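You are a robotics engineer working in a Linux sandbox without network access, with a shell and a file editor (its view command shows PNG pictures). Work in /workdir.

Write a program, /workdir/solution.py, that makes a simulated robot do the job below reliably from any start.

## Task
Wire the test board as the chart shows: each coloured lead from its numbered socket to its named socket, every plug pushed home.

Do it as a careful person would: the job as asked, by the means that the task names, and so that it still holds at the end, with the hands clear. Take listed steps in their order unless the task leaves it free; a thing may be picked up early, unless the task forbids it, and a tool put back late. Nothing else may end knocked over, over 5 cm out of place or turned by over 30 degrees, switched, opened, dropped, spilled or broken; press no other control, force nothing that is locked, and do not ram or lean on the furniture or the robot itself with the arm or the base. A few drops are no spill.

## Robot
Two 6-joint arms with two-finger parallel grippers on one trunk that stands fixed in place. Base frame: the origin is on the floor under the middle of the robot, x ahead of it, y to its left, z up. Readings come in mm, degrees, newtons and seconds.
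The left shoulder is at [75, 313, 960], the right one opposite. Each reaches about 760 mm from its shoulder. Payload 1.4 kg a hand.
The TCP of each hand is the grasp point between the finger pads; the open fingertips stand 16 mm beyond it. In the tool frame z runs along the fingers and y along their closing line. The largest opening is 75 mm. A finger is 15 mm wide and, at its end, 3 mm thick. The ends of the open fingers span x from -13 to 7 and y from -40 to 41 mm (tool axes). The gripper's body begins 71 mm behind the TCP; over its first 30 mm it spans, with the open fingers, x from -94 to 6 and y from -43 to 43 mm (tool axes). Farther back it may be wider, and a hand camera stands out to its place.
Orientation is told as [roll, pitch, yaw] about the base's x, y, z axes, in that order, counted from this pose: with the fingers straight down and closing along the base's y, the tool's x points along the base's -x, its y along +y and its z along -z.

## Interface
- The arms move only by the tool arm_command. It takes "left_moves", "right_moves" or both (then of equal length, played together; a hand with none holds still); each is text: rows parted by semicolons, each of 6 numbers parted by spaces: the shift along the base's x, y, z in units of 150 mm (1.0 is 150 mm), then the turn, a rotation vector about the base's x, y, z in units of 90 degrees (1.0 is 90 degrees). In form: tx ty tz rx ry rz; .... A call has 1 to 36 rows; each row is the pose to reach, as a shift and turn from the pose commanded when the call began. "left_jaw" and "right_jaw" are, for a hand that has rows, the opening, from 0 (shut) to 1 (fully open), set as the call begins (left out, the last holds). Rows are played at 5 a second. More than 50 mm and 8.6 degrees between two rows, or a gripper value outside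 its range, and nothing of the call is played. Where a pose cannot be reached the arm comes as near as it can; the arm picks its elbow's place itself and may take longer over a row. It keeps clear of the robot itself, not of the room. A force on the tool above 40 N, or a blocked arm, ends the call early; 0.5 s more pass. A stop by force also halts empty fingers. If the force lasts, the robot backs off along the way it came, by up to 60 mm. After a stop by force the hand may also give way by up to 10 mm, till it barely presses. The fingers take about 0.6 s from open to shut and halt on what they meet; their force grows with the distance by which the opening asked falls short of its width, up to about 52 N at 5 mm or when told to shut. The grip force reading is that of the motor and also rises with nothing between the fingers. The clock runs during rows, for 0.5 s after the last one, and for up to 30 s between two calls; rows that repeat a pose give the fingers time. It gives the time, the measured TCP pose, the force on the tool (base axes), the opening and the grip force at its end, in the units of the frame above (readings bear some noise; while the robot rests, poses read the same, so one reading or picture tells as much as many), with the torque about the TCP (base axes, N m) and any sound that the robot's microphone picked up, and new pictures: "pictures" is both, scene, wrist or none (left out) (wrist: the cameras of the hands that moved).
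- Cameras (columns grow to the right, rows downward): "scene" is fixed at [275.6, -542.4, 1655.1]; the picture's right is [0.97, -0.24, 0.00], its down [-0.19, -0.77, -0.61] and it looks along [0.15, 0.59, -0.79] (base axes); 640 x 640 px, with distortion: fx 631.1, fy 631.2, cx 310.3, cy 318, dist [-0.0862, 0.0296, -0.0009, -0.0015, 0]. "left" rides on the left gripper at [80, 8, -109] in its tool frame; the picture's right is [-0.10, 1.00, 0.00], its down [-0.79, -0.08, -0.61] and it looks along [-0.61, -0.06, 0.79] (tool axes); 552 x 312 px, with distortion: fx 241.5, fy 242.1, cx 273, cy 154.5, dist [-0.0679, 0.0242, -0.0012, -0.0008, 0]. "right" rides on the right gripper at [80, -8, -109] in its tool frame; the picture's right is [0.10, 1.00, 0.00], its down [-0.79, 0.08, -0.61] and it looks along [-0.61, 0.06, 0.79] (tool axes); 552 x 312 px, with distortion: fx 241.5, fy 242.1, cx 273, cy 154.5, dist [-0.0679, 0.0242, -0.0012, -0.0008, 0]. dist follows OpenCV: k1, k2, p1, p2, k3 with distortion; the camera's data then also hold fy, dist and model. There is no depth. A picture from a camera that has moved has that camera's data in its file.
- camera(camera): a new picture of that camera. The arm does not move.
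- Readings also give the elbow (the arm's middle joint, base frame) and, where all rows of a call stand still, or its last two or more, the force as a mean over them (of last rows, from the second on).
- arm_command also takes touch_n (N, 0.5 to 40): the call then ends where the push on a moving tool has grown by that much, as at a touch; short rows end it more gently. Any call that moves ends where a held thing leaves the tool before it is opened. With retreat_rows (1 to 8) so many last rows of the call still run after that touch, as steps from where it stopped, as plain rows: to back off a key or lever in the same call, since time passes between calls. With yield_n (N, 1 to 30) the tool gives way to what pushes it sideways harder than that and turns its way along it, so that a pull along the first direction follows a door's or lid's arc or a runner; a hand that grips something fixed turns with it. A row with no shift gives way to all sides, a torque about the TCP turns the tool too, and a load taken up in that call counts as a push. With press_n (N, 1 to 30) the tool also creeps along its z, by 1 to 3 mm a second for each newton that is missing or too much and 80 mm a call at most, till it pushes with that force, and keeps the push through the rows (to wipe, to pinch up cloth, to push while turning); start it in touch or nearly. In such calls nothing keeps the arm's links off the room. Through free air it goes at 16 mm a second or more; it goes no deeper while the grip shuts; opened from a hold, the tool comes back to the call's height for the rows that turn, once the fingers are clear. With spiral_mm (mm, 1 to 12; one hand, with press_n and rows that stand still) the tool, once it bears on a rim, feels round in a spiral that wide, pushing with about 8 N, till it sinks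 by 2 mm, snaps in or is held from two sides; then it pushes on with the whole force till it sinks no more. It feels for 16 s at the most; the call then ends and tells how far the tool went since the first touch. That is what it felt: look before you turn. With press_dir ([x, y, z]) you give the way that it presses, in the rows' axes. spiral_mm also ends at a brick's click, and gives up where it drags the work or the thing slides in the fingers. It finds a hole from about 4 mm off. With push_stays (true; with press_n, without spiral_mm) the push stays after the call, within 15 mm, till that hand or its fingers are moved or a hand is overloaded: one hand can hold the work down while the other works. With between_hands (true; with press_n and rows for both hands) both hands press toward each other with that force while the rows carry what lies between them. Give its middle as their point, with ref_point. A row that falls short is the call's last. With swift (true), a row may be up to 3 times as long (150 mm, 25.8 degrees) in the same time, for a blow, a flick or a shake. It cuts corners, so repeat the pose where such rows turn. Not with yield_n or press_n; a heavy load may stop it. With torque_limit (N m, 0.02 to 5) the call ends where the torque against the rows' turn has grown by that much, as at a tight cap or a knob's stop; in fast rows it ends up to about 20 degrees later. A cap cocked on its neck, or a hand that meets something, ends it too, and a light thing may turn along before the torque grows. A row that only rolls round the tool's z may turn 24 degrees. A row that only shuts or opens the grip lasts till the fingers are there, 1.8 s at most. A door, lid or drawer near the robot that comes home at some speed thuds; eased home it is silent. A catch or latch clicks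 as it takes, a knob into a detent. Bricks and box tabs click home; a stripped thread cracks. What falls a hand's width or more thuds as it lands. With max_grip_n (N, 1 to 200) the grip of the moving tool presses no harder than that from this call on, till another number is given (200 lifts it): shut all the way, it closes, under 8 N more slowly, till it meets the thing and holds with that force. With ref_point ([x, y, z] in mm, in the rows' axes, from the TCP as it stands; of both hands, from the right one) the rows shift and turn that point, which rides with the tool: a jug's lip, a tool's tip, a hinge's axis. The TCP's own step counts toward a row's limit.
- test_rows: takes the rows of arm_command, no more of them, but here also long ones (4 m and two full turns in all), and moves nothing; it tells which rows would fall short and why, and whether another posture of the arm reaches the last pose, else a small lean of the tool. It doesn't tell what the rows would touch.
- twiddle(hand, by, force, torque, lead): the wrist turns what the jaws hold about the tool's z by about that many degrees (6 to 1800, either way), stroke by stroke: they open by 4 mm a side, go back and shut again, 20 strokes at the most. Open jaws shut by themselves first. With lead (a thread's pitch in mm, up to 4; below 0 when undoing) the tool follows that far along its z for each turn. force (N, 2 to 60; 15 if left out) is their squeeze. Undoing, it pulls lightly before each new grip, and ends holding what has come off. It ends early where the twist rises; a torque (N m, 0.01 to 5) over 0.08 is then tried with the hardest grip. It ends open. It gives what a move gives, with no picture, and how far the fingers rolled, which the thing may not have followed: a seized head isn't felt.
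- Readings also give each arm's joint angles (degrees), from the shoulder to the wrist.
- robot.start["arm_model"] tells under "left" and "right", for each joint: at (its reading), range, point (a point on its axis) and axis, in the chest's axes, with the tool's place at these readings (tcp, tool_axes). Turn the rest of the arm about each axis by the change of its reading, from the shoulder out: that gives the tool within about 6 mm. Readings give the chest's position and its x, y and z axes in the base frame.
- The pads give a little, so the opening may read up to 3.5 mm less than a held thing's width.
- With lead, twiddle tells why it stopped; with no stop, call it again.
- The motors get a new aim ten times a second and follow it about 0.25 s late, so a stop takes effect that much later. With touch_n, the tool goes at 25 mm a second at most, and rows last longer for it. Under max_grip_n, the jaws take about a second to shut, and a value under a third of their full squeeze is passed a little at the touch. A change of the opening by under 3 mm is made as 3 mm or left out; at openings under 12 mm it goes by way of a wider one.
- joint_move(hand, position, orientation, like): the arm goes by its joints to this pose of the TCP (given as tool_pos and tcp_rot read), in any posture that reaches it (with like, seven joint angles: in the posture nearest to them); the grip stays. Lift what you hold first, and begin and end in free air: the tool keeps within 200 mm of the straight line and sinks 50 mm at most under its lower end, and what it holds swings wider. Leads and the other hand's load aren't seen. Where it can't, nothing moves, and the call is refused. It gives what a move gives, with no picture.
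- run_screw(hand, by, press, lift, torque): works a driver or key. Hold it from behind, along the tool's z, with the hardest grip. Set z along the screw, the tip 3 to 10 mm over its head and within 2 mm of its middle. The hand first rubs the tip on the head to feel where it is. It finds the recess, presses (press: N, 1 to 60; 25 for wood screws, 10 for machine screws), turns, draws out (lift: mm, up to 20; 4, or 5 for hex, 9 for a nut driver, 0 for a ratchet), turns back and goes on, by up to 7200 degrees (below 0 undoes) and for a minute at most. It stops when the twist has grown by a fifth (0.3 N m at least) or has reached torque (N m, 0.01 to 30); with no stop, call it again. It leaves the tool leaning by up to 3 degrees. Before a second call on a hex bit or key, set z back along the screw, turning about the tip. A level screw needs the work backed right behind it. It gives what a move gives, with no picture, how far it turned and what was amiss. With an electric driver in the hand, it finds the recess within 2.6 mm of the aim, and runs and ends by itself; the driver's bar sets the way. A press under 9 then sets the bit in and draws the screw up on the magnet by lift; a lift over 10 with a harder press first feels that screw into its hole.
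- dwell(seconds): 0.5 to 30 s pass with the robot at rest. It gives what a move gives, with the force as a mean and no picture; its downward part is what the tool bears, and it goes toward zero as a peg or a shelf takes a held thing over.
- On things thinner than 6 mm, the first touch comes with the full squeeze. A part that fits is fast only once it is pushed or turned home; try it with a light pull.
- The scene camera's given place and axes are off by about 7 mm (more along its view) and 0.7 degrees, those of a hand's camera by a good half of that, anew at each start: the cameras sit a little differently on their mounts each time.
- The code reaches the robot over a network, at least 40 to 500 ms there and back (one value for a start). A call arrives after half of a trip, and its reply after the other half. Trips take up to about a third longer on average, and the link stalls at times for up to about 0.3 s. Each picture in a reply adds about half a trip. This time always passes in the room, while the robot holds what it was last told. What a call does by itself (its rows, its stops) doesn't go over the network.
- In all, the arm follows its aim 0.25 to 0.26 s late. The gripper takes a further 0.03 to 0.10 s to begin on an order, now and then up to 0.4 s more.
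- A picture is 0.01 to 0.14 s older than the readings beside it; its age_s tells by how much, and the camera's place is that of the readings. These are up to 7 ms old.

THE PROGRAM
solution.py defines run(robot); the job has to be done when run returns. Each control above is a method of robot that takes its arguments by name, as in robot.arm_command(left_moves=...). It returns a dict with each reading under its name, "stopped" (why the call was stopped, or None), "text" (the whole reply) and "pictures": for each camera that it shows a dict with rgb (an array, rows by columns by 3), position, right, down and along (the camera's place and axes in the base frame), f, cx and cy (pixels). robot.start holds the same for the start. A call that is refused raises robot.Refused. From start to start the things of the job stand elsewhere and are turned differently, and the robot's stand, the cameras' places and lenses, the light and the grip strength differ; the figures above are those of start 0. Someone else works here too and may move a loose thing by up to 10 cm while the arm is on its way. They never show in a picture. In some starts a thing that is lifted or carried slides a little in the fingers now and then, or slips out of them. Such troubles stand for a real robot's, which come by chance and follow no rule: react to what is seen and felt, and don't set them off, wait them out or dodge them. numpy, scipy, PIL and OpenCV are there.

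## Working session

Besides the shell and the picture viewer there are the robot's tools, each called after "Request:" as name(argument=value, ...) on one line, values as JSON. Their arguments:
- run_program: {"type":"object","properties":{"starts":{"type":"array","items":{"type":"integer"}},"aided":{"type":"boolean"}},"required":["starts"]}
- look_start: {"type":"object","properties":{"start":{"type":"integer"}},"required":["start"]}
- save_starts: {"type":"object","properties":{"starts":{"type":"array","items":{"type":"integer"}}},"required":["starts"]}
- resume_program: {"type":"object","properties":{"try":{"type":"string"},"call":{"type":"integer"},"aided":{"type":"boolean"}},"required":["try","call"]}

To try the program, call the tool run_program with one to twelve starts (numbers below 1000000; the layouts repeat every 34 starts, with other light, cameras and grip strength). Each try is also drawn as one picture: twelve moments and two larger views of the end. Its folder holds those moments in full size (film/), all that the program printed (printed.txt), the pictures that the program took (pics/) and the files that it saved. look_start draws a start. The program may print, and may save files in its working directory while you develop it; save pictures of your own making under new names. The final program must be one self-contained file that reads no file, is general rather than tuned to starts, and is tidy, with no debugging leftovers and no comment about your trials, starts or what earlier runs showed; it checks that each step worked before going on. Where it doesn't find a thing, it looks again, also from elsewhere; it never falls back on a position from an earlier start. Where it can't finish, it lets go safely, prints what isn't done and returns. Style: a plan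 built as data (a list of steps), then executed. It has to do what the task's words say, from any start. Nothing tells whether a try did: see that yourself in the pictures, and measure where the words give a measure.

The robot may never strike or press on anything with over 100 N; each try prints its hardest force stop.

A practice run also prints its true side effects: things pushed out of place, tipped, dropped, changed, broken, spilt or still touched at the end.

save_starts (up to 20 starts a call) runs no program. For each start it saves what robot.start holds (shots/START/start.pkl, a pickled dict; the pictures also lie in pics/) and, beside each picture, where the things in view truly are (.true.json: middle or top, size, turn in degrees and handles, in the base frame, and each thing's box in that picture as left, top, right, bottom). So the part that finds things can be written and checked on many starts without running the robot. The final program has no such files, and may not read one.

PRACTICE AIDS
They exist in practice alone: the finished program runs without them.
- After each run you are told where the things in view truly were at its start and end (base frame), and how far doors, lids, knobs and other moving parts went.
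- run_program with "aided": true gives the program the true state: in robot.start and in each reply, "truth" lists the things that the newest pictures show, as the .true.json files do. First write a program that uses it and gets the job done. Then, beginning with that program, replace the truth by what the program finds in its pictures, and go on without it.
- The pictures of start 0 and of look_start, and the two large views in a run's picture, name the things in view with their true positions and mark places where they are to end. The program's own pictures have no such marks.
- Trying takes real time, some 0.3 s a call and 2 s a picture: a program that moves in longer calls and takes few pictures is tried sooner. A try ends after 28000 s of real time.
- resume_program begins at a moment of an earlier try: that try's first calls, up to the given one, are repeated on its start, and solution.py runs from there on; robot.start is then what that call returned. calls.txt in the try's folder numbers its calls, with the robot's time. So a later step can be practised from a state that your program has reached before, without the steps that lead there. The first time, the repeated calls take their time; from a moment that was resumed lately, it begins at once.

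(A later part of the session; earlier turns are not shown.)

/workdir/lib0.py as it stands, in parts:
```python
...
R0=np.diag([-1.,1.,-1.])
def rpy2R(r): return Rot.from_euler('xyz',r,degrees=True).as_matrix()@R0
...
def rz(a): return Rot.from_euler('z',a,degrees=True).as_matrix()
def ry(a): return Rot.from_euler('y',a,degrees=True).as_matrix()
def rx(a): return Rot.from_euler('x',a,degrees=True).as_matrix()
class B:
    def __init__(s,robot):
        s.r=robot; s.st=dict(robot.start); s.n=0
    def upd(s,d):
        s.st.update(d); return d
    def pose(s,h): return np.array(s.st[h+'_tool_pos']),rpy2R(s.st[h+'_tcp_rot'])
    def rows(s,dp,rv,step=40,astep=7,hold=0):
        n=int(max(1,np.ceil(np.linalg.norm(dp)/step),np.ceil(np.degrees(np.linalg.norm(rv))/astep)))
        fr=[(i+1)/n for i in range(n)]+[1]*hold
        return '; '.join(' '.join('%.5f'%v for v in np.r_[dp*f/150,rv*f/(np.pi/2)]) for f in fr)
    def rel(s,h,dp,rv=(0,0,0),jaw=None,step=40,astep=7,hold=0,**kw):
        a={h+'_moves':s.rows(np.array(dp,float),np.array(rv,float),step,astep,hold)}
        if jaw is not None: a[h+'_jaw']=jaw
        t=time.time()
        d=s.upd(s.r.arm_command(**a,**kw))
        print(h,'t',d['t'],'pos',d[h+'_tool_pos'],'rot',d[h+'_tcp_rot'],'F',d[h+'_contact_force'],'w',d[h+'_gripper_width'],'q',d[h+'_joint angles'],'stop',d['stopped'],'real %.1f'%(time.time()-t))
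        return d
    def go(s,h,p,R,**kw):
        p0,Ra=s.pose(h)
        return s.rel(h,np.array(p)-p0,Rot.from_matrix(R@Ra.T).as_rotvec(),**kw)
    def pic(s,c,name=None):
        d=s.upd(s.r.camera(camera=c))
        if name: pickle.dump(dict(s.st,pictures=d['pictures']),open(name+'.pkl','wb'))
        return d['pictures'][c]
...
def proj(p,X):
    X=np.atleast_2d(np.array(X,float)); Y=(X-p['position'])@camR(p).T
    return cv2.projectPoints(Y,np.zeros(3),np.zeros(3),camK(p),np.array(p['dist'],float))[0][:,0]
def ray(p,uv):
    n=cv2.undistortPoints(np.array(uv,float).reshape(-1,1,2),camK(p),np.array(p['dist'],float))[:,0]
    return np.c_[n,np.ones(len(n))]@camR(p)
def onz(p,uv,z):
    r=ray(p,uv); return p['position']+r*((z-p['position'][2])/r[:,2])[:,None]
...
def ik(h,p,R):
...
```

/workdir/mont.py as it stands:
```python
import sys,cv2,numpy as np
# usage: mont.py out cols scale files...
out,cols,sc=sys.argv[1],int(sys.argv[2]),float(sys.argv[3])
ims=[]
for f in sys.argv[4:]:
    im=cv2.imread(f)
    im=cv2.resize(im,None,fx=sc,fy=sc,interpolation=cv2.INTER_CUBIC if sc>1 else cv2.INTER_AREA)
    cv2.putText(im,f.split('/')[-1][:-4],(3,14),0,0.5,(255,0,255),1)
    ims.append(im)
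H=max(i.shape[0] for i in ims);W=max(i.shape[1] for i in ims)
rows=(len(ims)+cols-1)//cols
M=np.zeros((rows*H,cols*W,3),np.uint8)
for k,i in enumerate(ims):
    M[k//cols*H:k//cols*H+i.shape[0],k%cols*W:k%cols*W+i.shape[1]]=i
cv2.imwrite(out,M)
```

View /workdir/v/m.png

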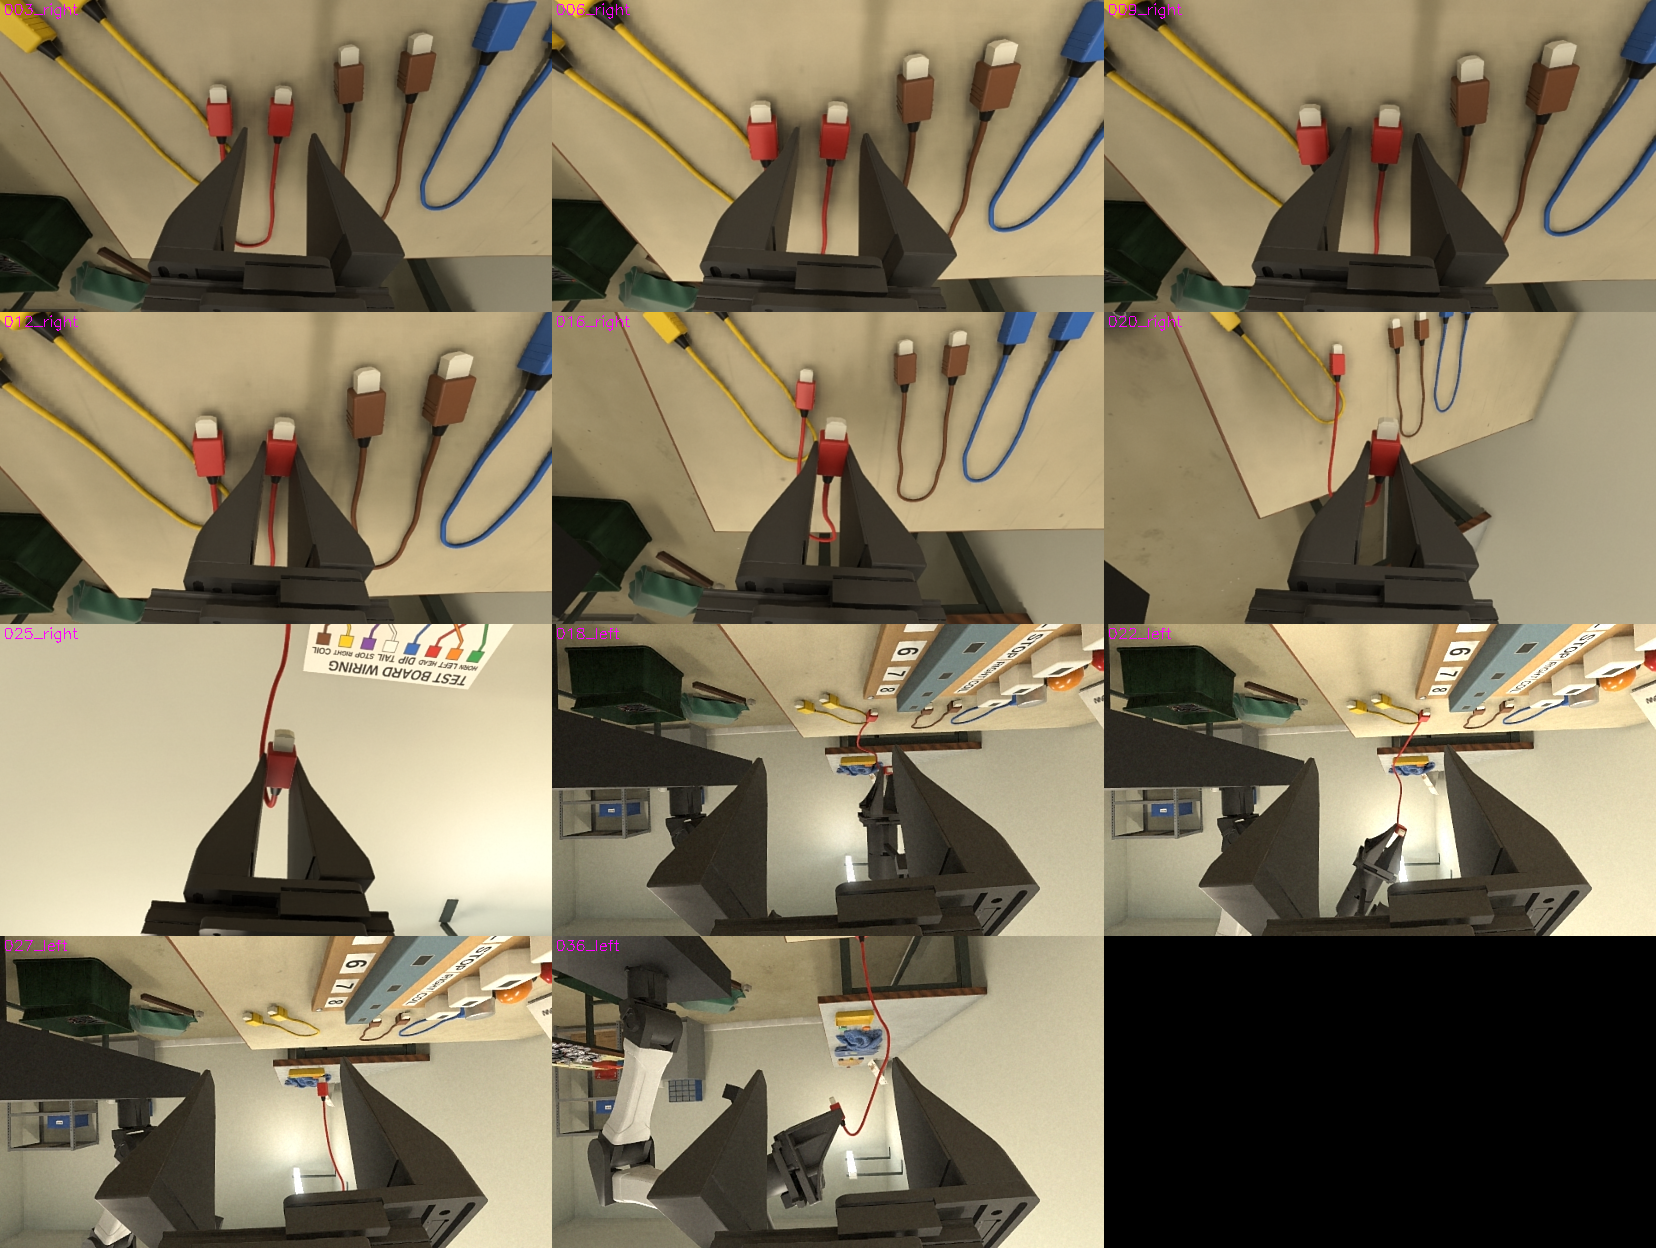

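View /workdir/v/m2.png

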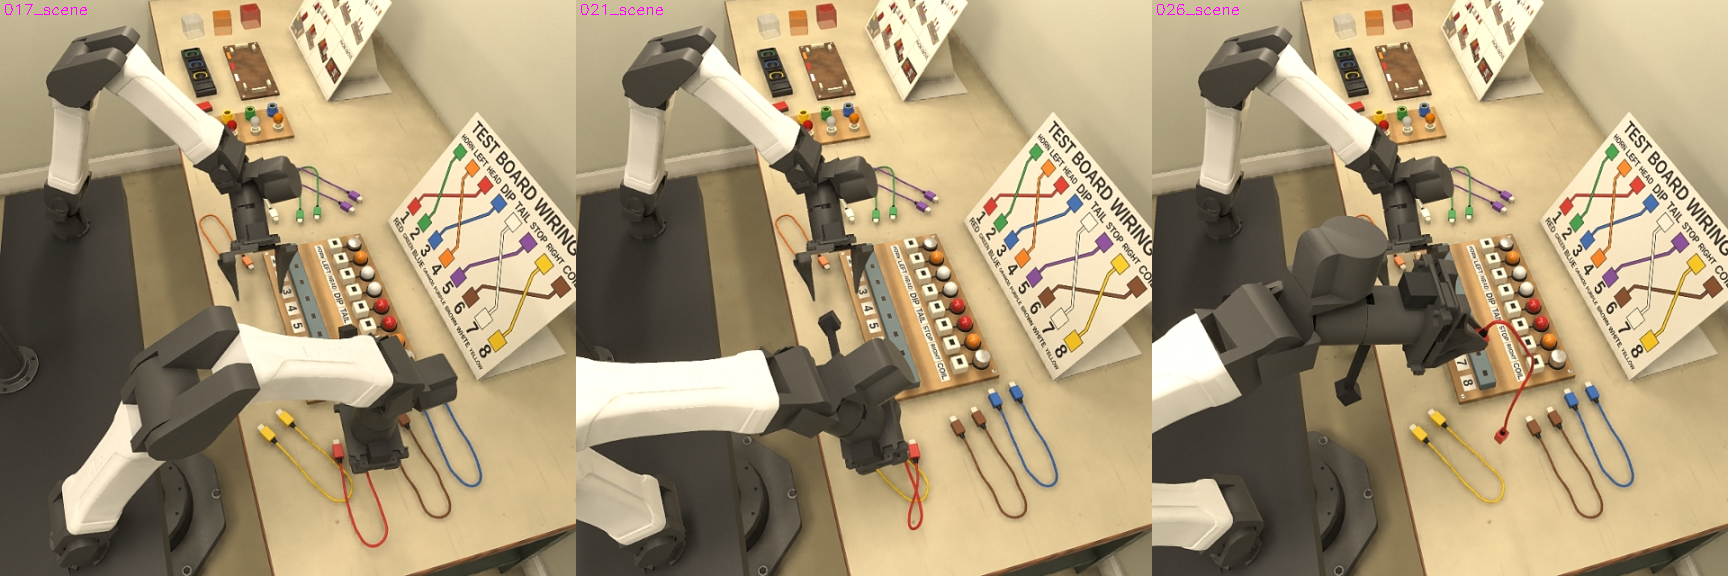

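```bash
cd /workdir && python3 - <<'EOF'
s=open('lib0.py').read()
s=s.replace("        print(h,'t',","        log(h,'t',").replace("class B:","def log(*a):\n    with open('log.txt','a') as f: print(*a,file=f)\nclass B:")
open('lib0.py','w').write(s)
EOF
cat lib0.py > solution.py; cat >> solution.py <<'EOF'
def run(robot):
    b=B(robot)
    h='right'
    b.go(h,(400,-150,900),R0)
    for k,(p,R) in enumerate([((440,-90,800),R0),((480,-60,810),R0),((520,-110,810),R0),((450,0,815),ry(-20)@R0),((500,20,815),ry(-30)@R0),((470,-100,810),rz(90)@ry(-20)@R0),((470,-20,830),rz(90)@ry(-45)@R0),((460,-110,820),rz(-60)@R0)]):
        if k==7: b.go(h,(440,-100,850),R0)
        log(ik(h,p,R))
        d=b.go(h,p,R); b.pic(h,f'a{k}')
    # side view of the right gripper from the left camera
    b.go(h,(400,-60,950),ry(-50)@R0)
    Rl=rz(-90)@ry(-80)@R0
    b.go('left',(330,150,1040),Rl)
    b.pic('left','g0')
    b.rel(h,(0,0,0),jaw=0,hold=4)
    b.pic('left','g1'); b.pic(h,'g2')
    b.go(h,(400,-60,950),rz(40)@ry(-50)@R0)
    b.pic('left','g3')
EOF
```

```text
(no output)
```

Request:
run_program(starts=[0])

```text
start 0: the program ran to its end; ended at 43 s after 26 calls; force stops 0; side effects: none; picture: runs/005_start0/film.png
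truly, at the start (base frame, mm): red lead middle [463.0, -318.0, 744.0]; red plug middle [450.0, -218.0, 749.0], turned -4.0 degrees; red plug middle [492.0, -220.0, 747.0], turned -6.0 degrees; green lead middle [576.0, 424.0, 745.0]; green plug middle [532.0, 328.0, 747.0], turned 164.0 degrees; green plug middle [572.0, 329.0, 747.0], turned 162.0 degrees; blue lead middle [646.0, -258.0, 743.0]; blue plug middle [618.0, -162.0, 747.0], turned 4.0 degrees; blue plug middle [660.0, -159.0, 747.0], turned 5.0 degrees; orange lead middle [344.0, 314.0, 743.0]; orange plug middle [349.0, 213.0, 747.0], turned -165.0 degrees; orange plug middle [389.0, 224.0, 747.0], turned -165.0 degrees; purple lead middle [598.0, 425.0, 744.0]; purple plug middle [642.0, 331.0, 747.0], turned -147.0 degrees; purple plug middle [671.0, 360.0, 747.0], turned -147.0 degrees; brown lead middle [572.0, -289.0, 743.0]
truly, at the end (base frame, mm): red lead middle [463.0, -318.0, 744.0]; red plug middle [450.0, -218.0, 749.0], turned -4.0 degrees; red plug middle [492.0, -220.0, 747.0], turned -6.0 degrees; green lead middle [576.0, 424.0, 745.0]; green plug middle [532.0, 328.0, 747.0], turned 164.0 degrees; green plug middle [572.0, 329.0, 747.0], turned 162.0 degrees; blue lead middle [646.0, -258.0, 743.0]; blue plug middle [618.0, -162.0, 747.0], turned 4.0 degrees; blue plug middle [660.0, -159.0, 747.0], turned 5.0 degrees; orange lead middle [344.0, 314.0, 743.0]; orange plug middle [349.0, 213.0, 747.0], turned -165.0 degrees; orange plug middle [389.0, 224.0, 747.0], turned -165.0 degrees; purple lead middle [598.0, 425.0, 744.0]; purple plug middle [642.0, 331.0, 747.0], turned -147.0 degrees; purple plug middle [671.0, 360.0, 747.0], turned -147.0 degrees; brown lead middle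 [572.0, -289.0, 743.0]
```

```bash
cd /workdir && cat > t.py <<'EOF'
from lib0 import *
r='runs/005_start0/'
def L(n,c): return pickle.load(open(r+n+'.pkl','rb'))['pictures'][c]['rgb'][...,::-1]
up=lambda im,s:cv2.resize(im,None,fx=s,fy=s,interpolation=cv2.INTER_CUBIC)
cv2.imwrite('v/m.png',np.vstack([up(L('a0','right'),2.5)[:560],up(L('a2','right'),2.5)[:600]]))
cv2.imwrite('v/m2.png',np.vstack([np.hstack([up(L('g0','left'),1.5),up(L('g1','left'),1.5)]),np.hstack([up(L('g3','left'),1.5),up(L('a6','right'),1.5)])]))
EOF
python3 t.py
```

```text
(no output)
```

View /workdir/v/m.png

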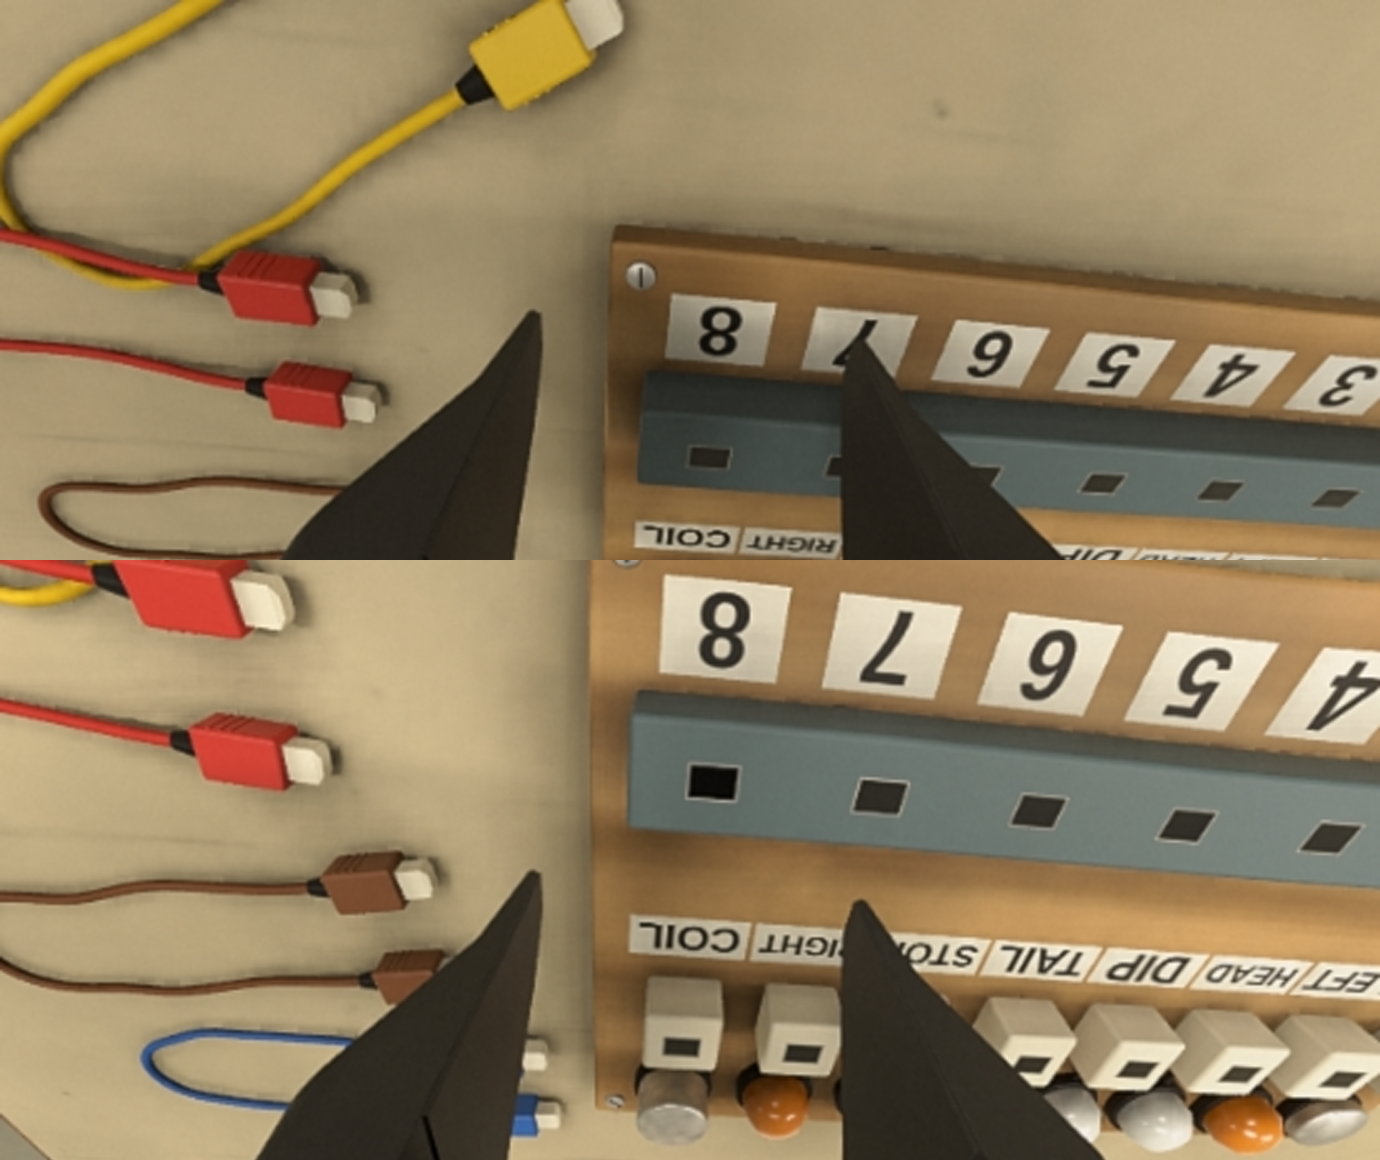

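View /workdir/v/m2.png

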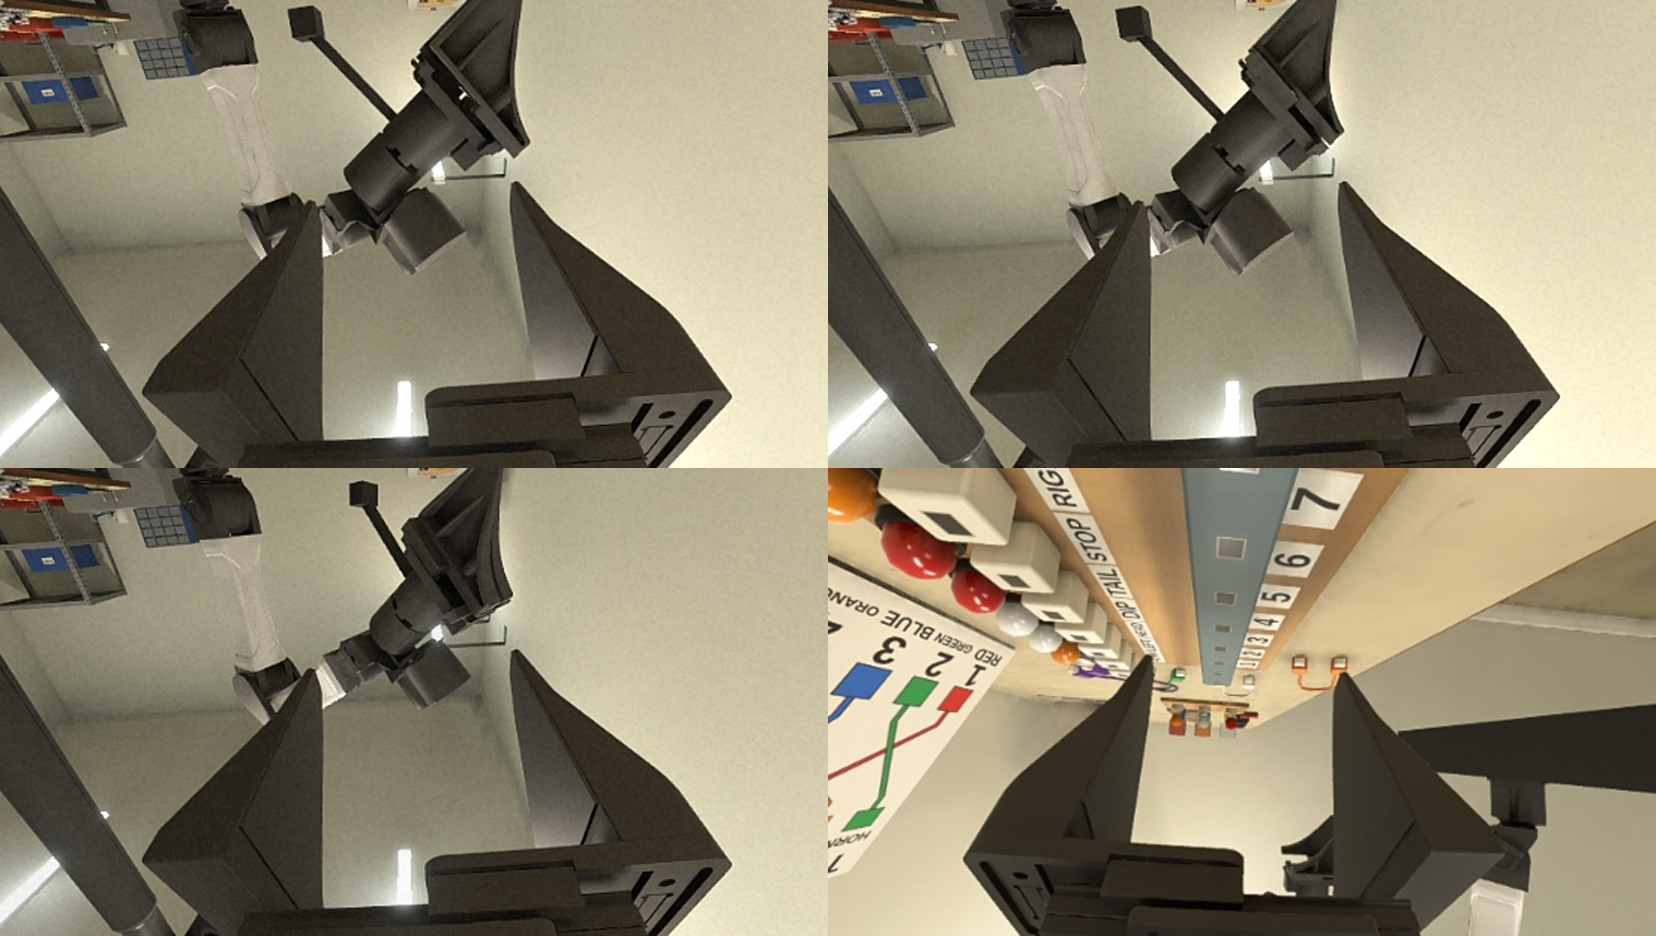

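```bash
cd /workdir && cat > t.py <<'EOF'
from lib0 import *
np.set_printoptions(precision=1,suppress=True)
r='runs/005_start0/'
def L(n): return pickle.load(open(r+n+'.pkl','rb'))
P={n:L(n)['pictures']['right'] for n in ['a%d'%i for i in range(8)]}
def tri(obs):
    A=np.zeros((3,3));b=np.zeros(3)
    for n,uv in obs:
        d=ray(P[n],[(np.array(uv)+.5)/2.5-.5])[0];d/=np.linalg.norm(d);M=np.eye(3)-np.outer(d,d);A+=M;b+=M@P[n]['position']
    return np.linalg.solve(A,b)
for nm,a,c in [('h8',(709,457),(713,222)),('h5',(1103,483),(1187,266)),('h4',(1220,491),(1336,278)),('l8a',(671,294),(662,15)),('l8b',(776,303),(791,24)),('l8c',(767,366),(778,122)),('l8d',(667,357),(659,112)),('barfar',(639,481),(629,267)),('barnear',(643,407),(633,152)),('barbot',(647,371),(638,131)),('coil1',(638,521),(631,355)),('coil2',(635,546),(629,390)),('coil3',(737,553),(737,400))]:
    print(nm,tri([('a0',a),('a2',c)]))
def oz(uv,z): return onz(P['a2'],[(np.array(uv)+.5)/2.5-.5],z)[0]
print('n8',oz((681,487),772),'n7',oz((804,493),772),'n2',oz((1238,513),772),'blk',oz((641,461),772),oz((718,467),772),oz((715,511),772),'screw',oz((615,541),752),'corner',oz((597,548),752),oz((592,100),752))
print(onz(P['a0'],[(np.array((615,243))+.5)/2.5-.5],752))
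a=L('g0');p=a['pictures']['left'];R=rpy2R(a['right_tcp_rot']);t=np.array(a['right_tool_pos'])
im=cv2.resize(p['rgb'][...,::-1],None,fx=4,fy=4,interpolation=cv2.INTER_CUBIC)
for x in range(-120,141,20):
    for z in range(-240,21,20):
        u=(proj(p,t+R@[x,0,z])[0]+.5)*4-.5
        cv2.circle(im,(int(u[0]),int(u[1])),4 if x==0 or z==0 else 2,(0,0,255) if x%100==0 and z%100==0 else (0,255,0),-1)
u=(proj(p,t+R@[80,-8,-109])[0]+.5)*4-.5;cv2.circle(im,(int(u[0]),int(u[1])),6,(255,0,255),-1)
cv2.imwrite('v/m.png',im[:780,650:1550])
EOF
python3 t.py
```

```text
h8 [478.2 -81.5 781. ]
h5 [478.1  44.2 781. ]
h4 [476.9  84.3 782.9]
l8a [437.7 -96.9 759.4]
l8b [436.7 -67.2 760.9]
l8c [458.8 -65.9 760.1]
l8d [459.3 -96.2 758.9]
barfar [ 493.5 -101.5  777.9]
barnear [ 464.2 -101.8  777.4]
barbot [ 464.1 -101.5  760.2]
coil1 [ 534.8 -100.7  759.1]
coil2 [ 548.9 -101.   759.9]
coil3 [550.4 -62.1 759.2]
n8 [582.3 -80.9 772. ] n7 [581.9 -35.8 772. ] n2 [581.6 141.1 772. ] blk [570.3 -95.8 772. ] [571.  -68.9 772. ] [594.4 -67.1 772. ] screw [ 642.1 -105.5  752. ] corner [ 648.  -113.6  752. ] [ 459.5 -114.5  752. ]
[[ 427.3 -112.9  752. ]]
```

View /workdir/v/m.png

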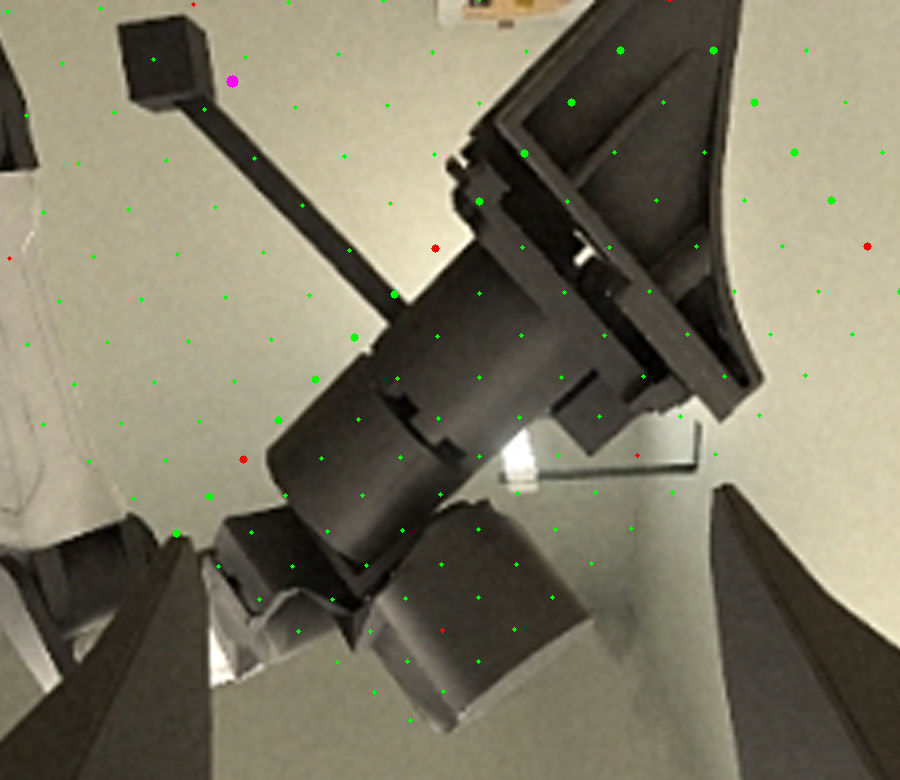

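```bash
cd /workdir && cat >> lib0.py <<'EOF'
def tr(b,name):
    return [t for t in b.st['truth'] if t['name']==name]
def trs(b,name):
    return [(t['centre'],t['yaw'],t['tilt']) for t in tr(b,name)]
EOF
cat lib0.py > solution.py; cat >> solution.py <<'EOF'
def run(robot):
    b=B(robot)
    h='right'
    R=rz(-96)@ry(30)@R0
    log(ik(h,(490,-225,760),R))
    b.go(h,(490,-225,830),R,jaw=0.45)
    b.go(h,(490,-228,775),R); b.go(h,(490,-228,775),R)
    b.pic(h)
    b.rel(h,(0,0,-30),touch_n=5)
    b.rel(h,(0,0,2))
    b.pic(h)
    b.rel(h,(0,0,0),jaw=0,hold=4)
    b.pic(h); log(trs(b,'red plug'))
    b.rel(h,(0,0,90))
    Ri=ry(-60)@R0
    b.go(h,(470,-150,860),rz(-45)@ry(-15)@R0)
    b.go(h,(470,-82,830),Ri); b.go(h,(470,-82,830),Ri)
    b.pic(h,'i0');b.pic('scene'); log(trs(b,'red plug'))
    b.go('left',(470,90,830),rz(-90)@ry(-40)@R0)
    b.pic('left','i1')
EOF
```

```text
(no output)
```

Request:
run_program(starts=[0], aided=true)

```text
start 0: the program ran to its end; ended at 29 s after 17 calls; force stops 0; side effects: tb red lead b is still touched; picture: runs/006_start0/film.png
truly, at the start (base frame, mm): red lead middle [463.0, -318.0, 744.0]; red plug middle [450.0, -218.0, 749.0], turned -4.0 degrees; red plug middle [492.0, -220.0, 747.0], turned -6.0 degrees; green lead middle [576.0, 424.0, 745.0]; green plug middle [532.0, 328.0, 747.0], turned 164.0 degrees; green plug middle [572.0, 329.0, 747.0], turned 162.0 degrees; blue lead middle [646.0, -258.0, 743.0]; blue plug middle [618.0, -162.0, 747.0], turned 4.0 degrees; blue plug middle [660.0, -159.0, 747.0], turned 5.0 degrees; orange lead middle [344.0, 314.0, 743.0]; orange plug middle [349.0, 213.0, 747.0], turned -165.0 degrees; orange plug middle [389.0, 224.0, 747.0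], turned -165.0 degrees; purple lead middle [598.0, 425.0, 744.0]; purple plug middle [642.0, 331.0, 747.0], turned -147.0 degrees; purple plug middle [671.0, 360.0, 747.0], turned -147.0 degrees; brown lead middle [572.0, -289.0, 743.0]
truly, at the end (base frame, mm): red lead middle [530.0, -146.0, 845.0]; red plug middle [455.0, -187.0, 753.0], turned 105.0 degrees; red plug middle [481.0, -85.0, 819.0], turned 90.0 degrees; green plug middle [572.0, 329.0, 747.0], turned 162.0 degrees; blue lead middle [646.0, -258.0, 743.0]; blue plug middle [618.0, -162.0, 747.0], turned 4.0 degrees; blue plug middle [660.0, -159.0, 747.0], turned 5.0 degrees; orange lead middle [344.0, 314.0, 743.0]; orange plug middle [349.0, 213.0, 747.0], turned -165.0 degrees; orange plug middle [389.0, 224.0, 747.0], turned -165.0 degrees; purple plug middle [642.0, 331.0, 747.0], turned -147.0 degrees; purple plug middle [671.0, 360.0, 747.0], turned -147.0 degrees; brown lead middle [572.0, -289.0, 743.0]; brown plug middle [535.0, -195.0, 747.0], turned 10.0 degrees; brown plug middle [577.0, -188.0, 747.0], turned 10.0 degrees; white lead middle [443.0, 442.0, 743.0]
```

```bash
cd /workdir && r=runs/006_start0; p=$r/pics; cut -c1-150 $r/log.txt; python3 mont.py v/m.png 2 1.5 $(ls $p/*_right.png | tail -n 3) $(ls $p/*_left.png | tail -n 1); cat $r/calls.txt | tr '\n' ';'
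```

```text
(array([-6.2345752 , 52.41365627, 92.20412273, 35.51765243, 60.00027724,
       89.72913639]), np.float64(28.270863610269345))
right t 3.8 pos [489.7, -223.7, 829.1] rot [0.2, 29.8, -95.5] F [-4.0, 0.2, 0.6] w 33.3 q [-6.0, 43.5, 0.0, 90.3, 46.3, 60.2, 89.5] stop None real 1.0
right t 5.2 pos [490.9, -229.1, 773.6] rot [-0.5, 29.9, -96.5] F [-1.6, 0.8, 2.4] w 33.3 q [-6.8, 50.9, 0.0, 91.3, 38.5, 60.1, 89.4] stop None real 0.
right t 6.5 pos [488.9, -228.8, 773.0] rot [-0.2, 29.9, -96.3] F [4.5, -0.9, -1.9] w 33.3 q [-6.7, 50.5, 0.0, 92.3, 37.7, 60.1, 89.4] stop None real 0
right t 9.4 pos [489.2, -227.8, 756.6] rot [0.0, 30.4, -96.3] F [0.4, 0.1, -1.4] w 33.3 q [-6.7, 52.9, 0.0, 92.4, 35.0, 59.6, 89.4] stop stopped in ro
right t 10.6 pos [488.5, -227.5, 757.6] rot [0.2, 30.4, -96.1] F [4.5, -2.1, -3.5] w 33.3 q [-6.7, 52.6, 0.0, 92.9, 34.6, 59.6, 89.4] stop None real 0
right t 13.4 pos [490.0, -227.6, 758.5] rot [0.3, 30.4, -96.1] F [1.6, -0.8, 0.4] w 15.1 q [-6.7, 52.6, 0.0, 92.4, 35.0, 59.6, 89.4] stop None real 1.
[([450.0, -218.0, 749.0], -4.0, 88), ([492.0, -220.0, 747.0], -5.0, 91)]
right t 15.8 pos [487.1, -225.9, 846.5] rot [0.1, 30.4, -96.0] F [0.2, -0.4, -2.7] w 15.1 q [-6.5, 41.1, 0.0, 90.4, 48.7, 59.6, 89.5] stop None real 1
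right t 18.7 pos [474.6, -150.4, 863.3] rot [0.4, -14.9, -45.5] F [-6.1, -2.4, -1.5] w 15.0 q [19.8, 38.8, 0.0, 78.0, 56.5, 103.3, 64.5] stop None rea
right t 21.8 pos [467.8, -83.6, 830.3] rot [-0.5, -59.8, 0.4] F [-0.6, 0.0, 2.2] w 15.0 q [37.2, 27.8, 0.0, 127.6, -29.2, 121.6, 20.7] stop None real 
right t 22.9 pos [468.3, -83.2, 829.3] rot [-0.8, -59.9, 0.9] F [-2.9, -1.8, 0.9] w 15.0 q [37.2, 28.1, 0.0, 127.5, -29.6, 121.6, 20.4] stop None real
[([455.0, -187.0, 754.0], 104.0, 58), ([481.0, -86.0, 819.0], 90.0, 2)]
left t 28.0 pos [470.9, 89.0, 828.7] rot [-0.1, -39.8, -89.7] F [-5.5, 1.5, 0.7] w 75.0 q [18.6, 39.1, 0.0, 90.2, 35.7, 52.7, -66.0] stop None real 2.
1 3.8 s arm_command;2 5.2 s arm_command;3 6.5 s arm_command;4 6.9 s camera;5 9.4 s arm_command;6 10.6 s arm_command;7 11.1 s camera;8 13.4 s arm_command;9 13.9 s camera;10 15.8 s arm_command;11 18.7 s arm_command;12 21.8 s arm_command;13 22.9 s arm_command;14 23.4 s camera;15 24.0 s camera;16 28.0 s arm_command;17 28.5 s camera;
```

View /workdir/v/m.png

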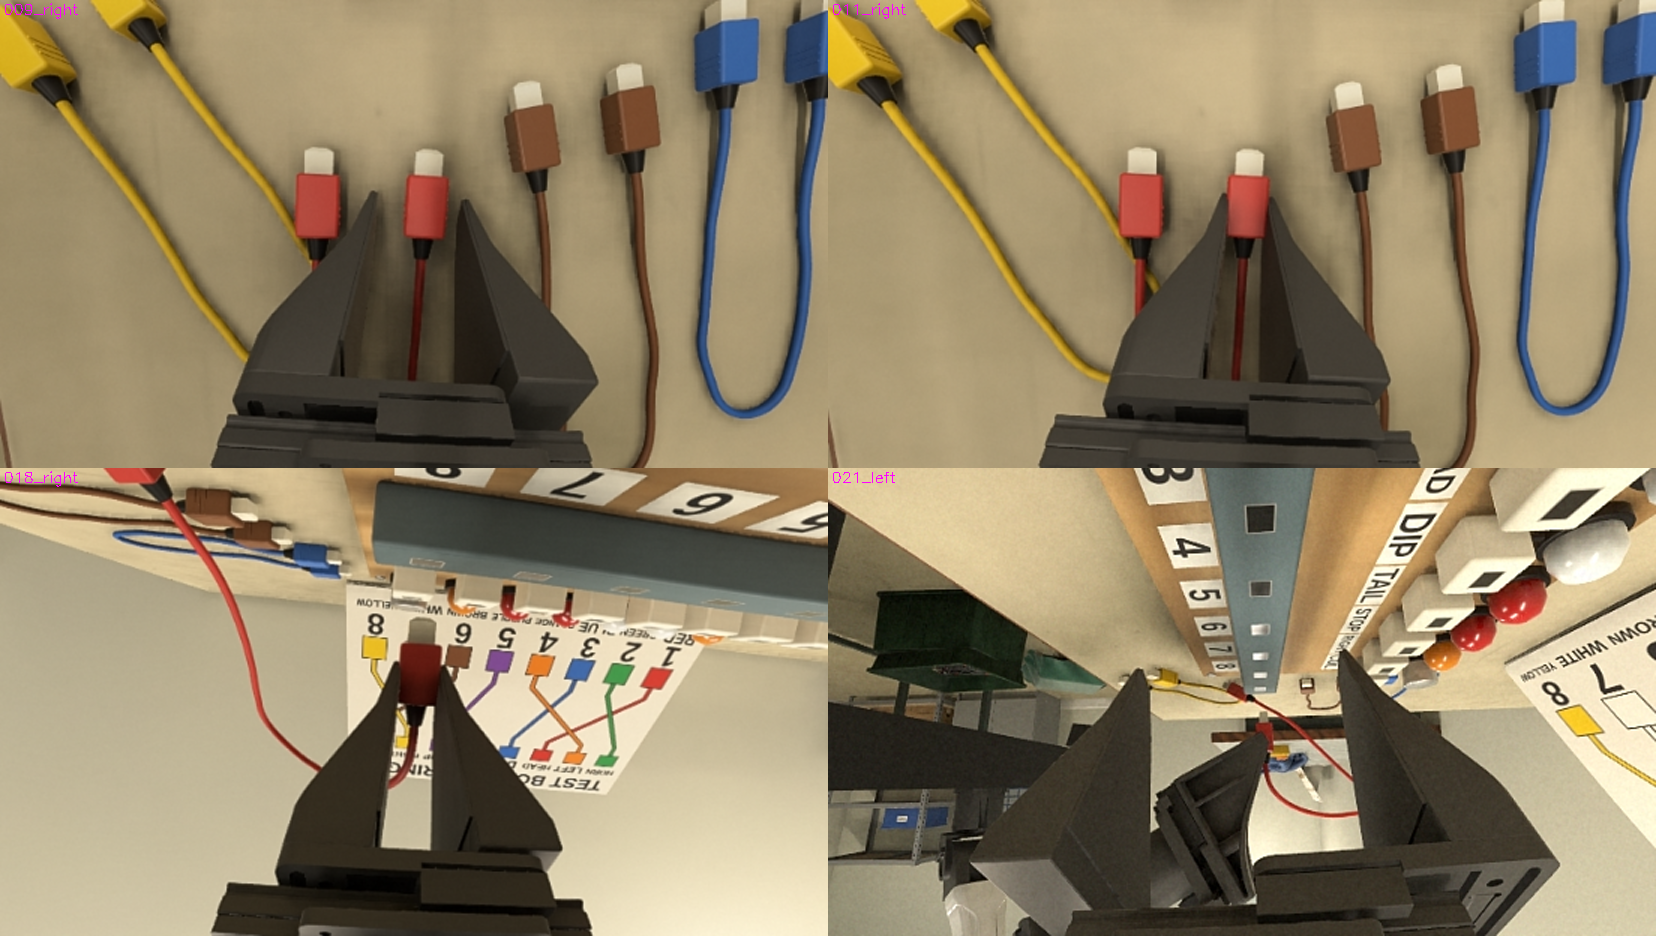

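```bash
cd /workdir && cat lib0.py > solution.py; cat >> solution.py <<'EOF'
def run(robot):
    b=B(robot)
    h='right'
    b.pic('scene')
    b.rel(h,(-1,3,-10)); b.pic(h); log(trs(b,'red plug'))
    d=b.rel(h,(0,0,-25),touch_n=4); b.pic(h); b.pic('left'); log(trs(b,'red plug'))
    d=b.rel(h,(0,0,0),hold=5,press_n=25,spiral_mm=5,press_dir=[0,0,-1]); log(d['text']); b.pic(h); b.pic('left');log(trs(b,'red plug'))
    d=b.rel(h,(0,0,0),jaw=0.36,hold=3);b.pic(h);log(trs(b,'red plug'))
    b.rel(h,(-40,0,40));b.pic(h);b.pic('left');b.pic('scene');log(trs(b,'red plug'))
EOF
```

```text
(no output)
```

Request:
resume_program(try="006_start0", call=17, aided=true)

```text
start 0: the program ran to its end; ended at 60 s after 15 calls; force stops 0; side effects: none; picture: runs/007_start0/film.png
truly, at the start (base frame, mm): red lead middle [463.0, -318.0, 744.0]; red plug middle [450.0, -218.0, 749.0], turned -4.0 degrees; red plug middle [492.0, -220.0, 747.0], turned -6.0 degrees; green lead middle [576.0, 424.0, 745.0]; green plug middle [532.0, 328.0, 747.0], turned 164.0 degrees; green plug middle [572.0, 329.0, 747.0], turned 162.0 degrees; blue lead middle [646.0, -258.0, 743.0]; blue plug middle [618.0, -162.0, 747.0], turned 4.0 degrees; blue plug middle [660.0, -159.0, 747.0], turned 5.0 degrees; orange lead middle [344.0, 314.0, 743.0]; orange plug middle [349.0, 213.0, 747.0], turned -165.0 degrees; orange plug middle [389.0, 224.0, 747.0], turned -165.0 degrees; purple lead middle [598.0, 425.0, 744.0]; purple plug middle [642.0, 331.0, 747.0], turned -147.0 degrees; purple plug middle [671.0, 360.0, 747.0], turned -147.0 degrees; brown lead middle [572.0, -289.0, 743.0]
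truly, at the end (base frame, mm): red lead middle [569.0, -167.0, 760.0]; red plug middle [457.0, -186.0, 749.0], turned 92.0 degrees; red plug middle [498.0, -92.0, 783.0], turned 65.0 degrees; green plug middle [572.0, 329.0, 747.0], turned 162.0 degrees; blue lead middle [646.0, -258.0, 743.0]; blue plug middle [618.0, -162.0, 747.0], turned 4.0 degrees; blue plug middle [660.0, -159.0, 747.0], turned 5.0 degrees; orange lead middle [344.0, 314.0, 743.0]; orange plug middle [349.0, 213.0, 747.0], turned -165.0 degrees; orange plug middle [389.0, 224.0, 747.0], turned -165.0 degrees; purple plug middle [642.0, 331.0, 747.0], turned -147.0 degrees; purple plug middle [671.0, 360.0, 747.0], turned -147.0 degrees; brown lead middle [572.0, -289.0, 743.0]; brown plug middle [535.0, -195.0, 747.0], turned 10.0 degrees; brown plug middle [577.0, -188.0, 747.0], turned 10.0 degrees; white lead middle [443.0, 442.0, 743.0]
```

```bash
cd /workdir && r=runs/007_start0; p=$r/pics; grep -v -e '^left_' -e '^chest' -e elbow $r/log.txt | cut -c1-330 ; python3 mont.py v/m.png 3 1 $(ls $p/*_right.png | tail -n 5) $(ls $p/*_left.png | tail -n 3); cat $r/calls.txt | tr '\n' ';'
```

```text
right t 30.7 pos [467.9, -79.5, 818.7] rot [-1.0, -59.8, 1.3] F [-2.8, -2.8, 1.1] w 15.0 q [37.6, 30.2, 0.0, 127.4, -31.4, 121.7, 20.5] stop None real 0.9
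[([456.0, -186.0, 751.0], 107.0, 66), ([480.0, -83.0, 808.0], 90.0, 2)]
right t 33.3 pos [469.5, -78.9, 808.3] rot [-0.2, -60.7, 0.4] F [1.1, 2.0, -2.6] w 15.0 q [37.7, 32.8, 0.0, 127.8, -35.3, 122.0, 20.5] stop stopped in row 1 (right hand): the force on the tool changed by as much as was asked; the commanded pose now lies on the row's line, as far along as the tool got real 1.5
[([456.0, -186.0, 751.0], 108.0, 68), ([482.0, -82.0, 798.0], 90.0, 1)]
right t 52.7 pos [477.7, -76.9, 803.7] rot [10.5, -66.8, -10.6] F [-0.9, 1.5, 7.1] w 15.0 q [37.7, 37.4, 0.0, 130.5, -50.1, 123.6, 20.7] stop None real 16.6
t: 52.7
right_tool_pos: [477.7, -76.9, 803.7]
right_tcp_rot: [10.5, -66.8, -10.6]
right_contact_force: [-0.9, 1.5, 7.1]
right_mean force: [-1.59, -1.01, 9.99]
right_torque: [-0.08, -0.1, -0.06]
right_gripper_width: 15.0
right_grasp_force: 52.2
right_joint angles: [37.7, 37.4, 0.0, 130.5, -50.1, 123.6, 20.7]
right joints allow a turn about the tool's z of: [100.0, -140.0]
the right tool went since the first touch: [5.1, 2.2, -1.1]
[([456.0, -186.0, 751.0], 109.0, 67), ([492.0, -78.0, 798.0], 89.0, 8)]
right t 55.9 pos [468.5, -82.0, 789.7] rot [4.5, -63.6, -4.1] F [-2.7, -0.9, 5.3] w 27.0 q [37.5, 37.5, 0.0, 130.9, -46.7, 122.4, 20.5] stop None real 1.0
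[([457.0, -186.0, 749.0], 92.0, 81), ([498.0, -92.0, 783.0], 65.0, 96)]
right t 58.0 pos [419.6, -87.6, 816.6] rot [-0.6, -60.4, 1.4] F [1.6, 1.3, -1.6] w 27.0 q [41.8, 25.0, 0.0, 138.6, -36.6, 124.9, 22.9] stop None real 0.4
[([457.0, -186.0, 749.0], 92.0, 81), ([498.0, -92.0, 783.0], 65.0, 96)]
1 3.8 s arm_command;2 5.2 s arm_command;3 6.5 s arm_command;4 6.9 s camera;5 9.4 s arm_command;6 10.6 s arm_command;7 11.1 s camera;8 13.4 s arm_command;9 13.9 s camera;10 15.8 s arm_command;11 18.7 s arm_command;12 21.8 s arm_command;13 22.9 s arm_command;14 23.4 s camera;15 24.0 s camera;16 28.0 s arm_command;17 28.5 s camera;18 29.2 s camera;19 30.7 s arm_command;20 31.2 s camera;21 33.3 s arm_command;22 33.8 s camera;23 34.5 s camera;24 52.7 s arm_command;25 53.2 s camera;26 53.9 s camera;27 55.9 s arm_command;28 56.4 s camera;29 58.0 s arm_command;30 58.5 s camera;31 59.1 s camera;32 59.8 s camera;
```

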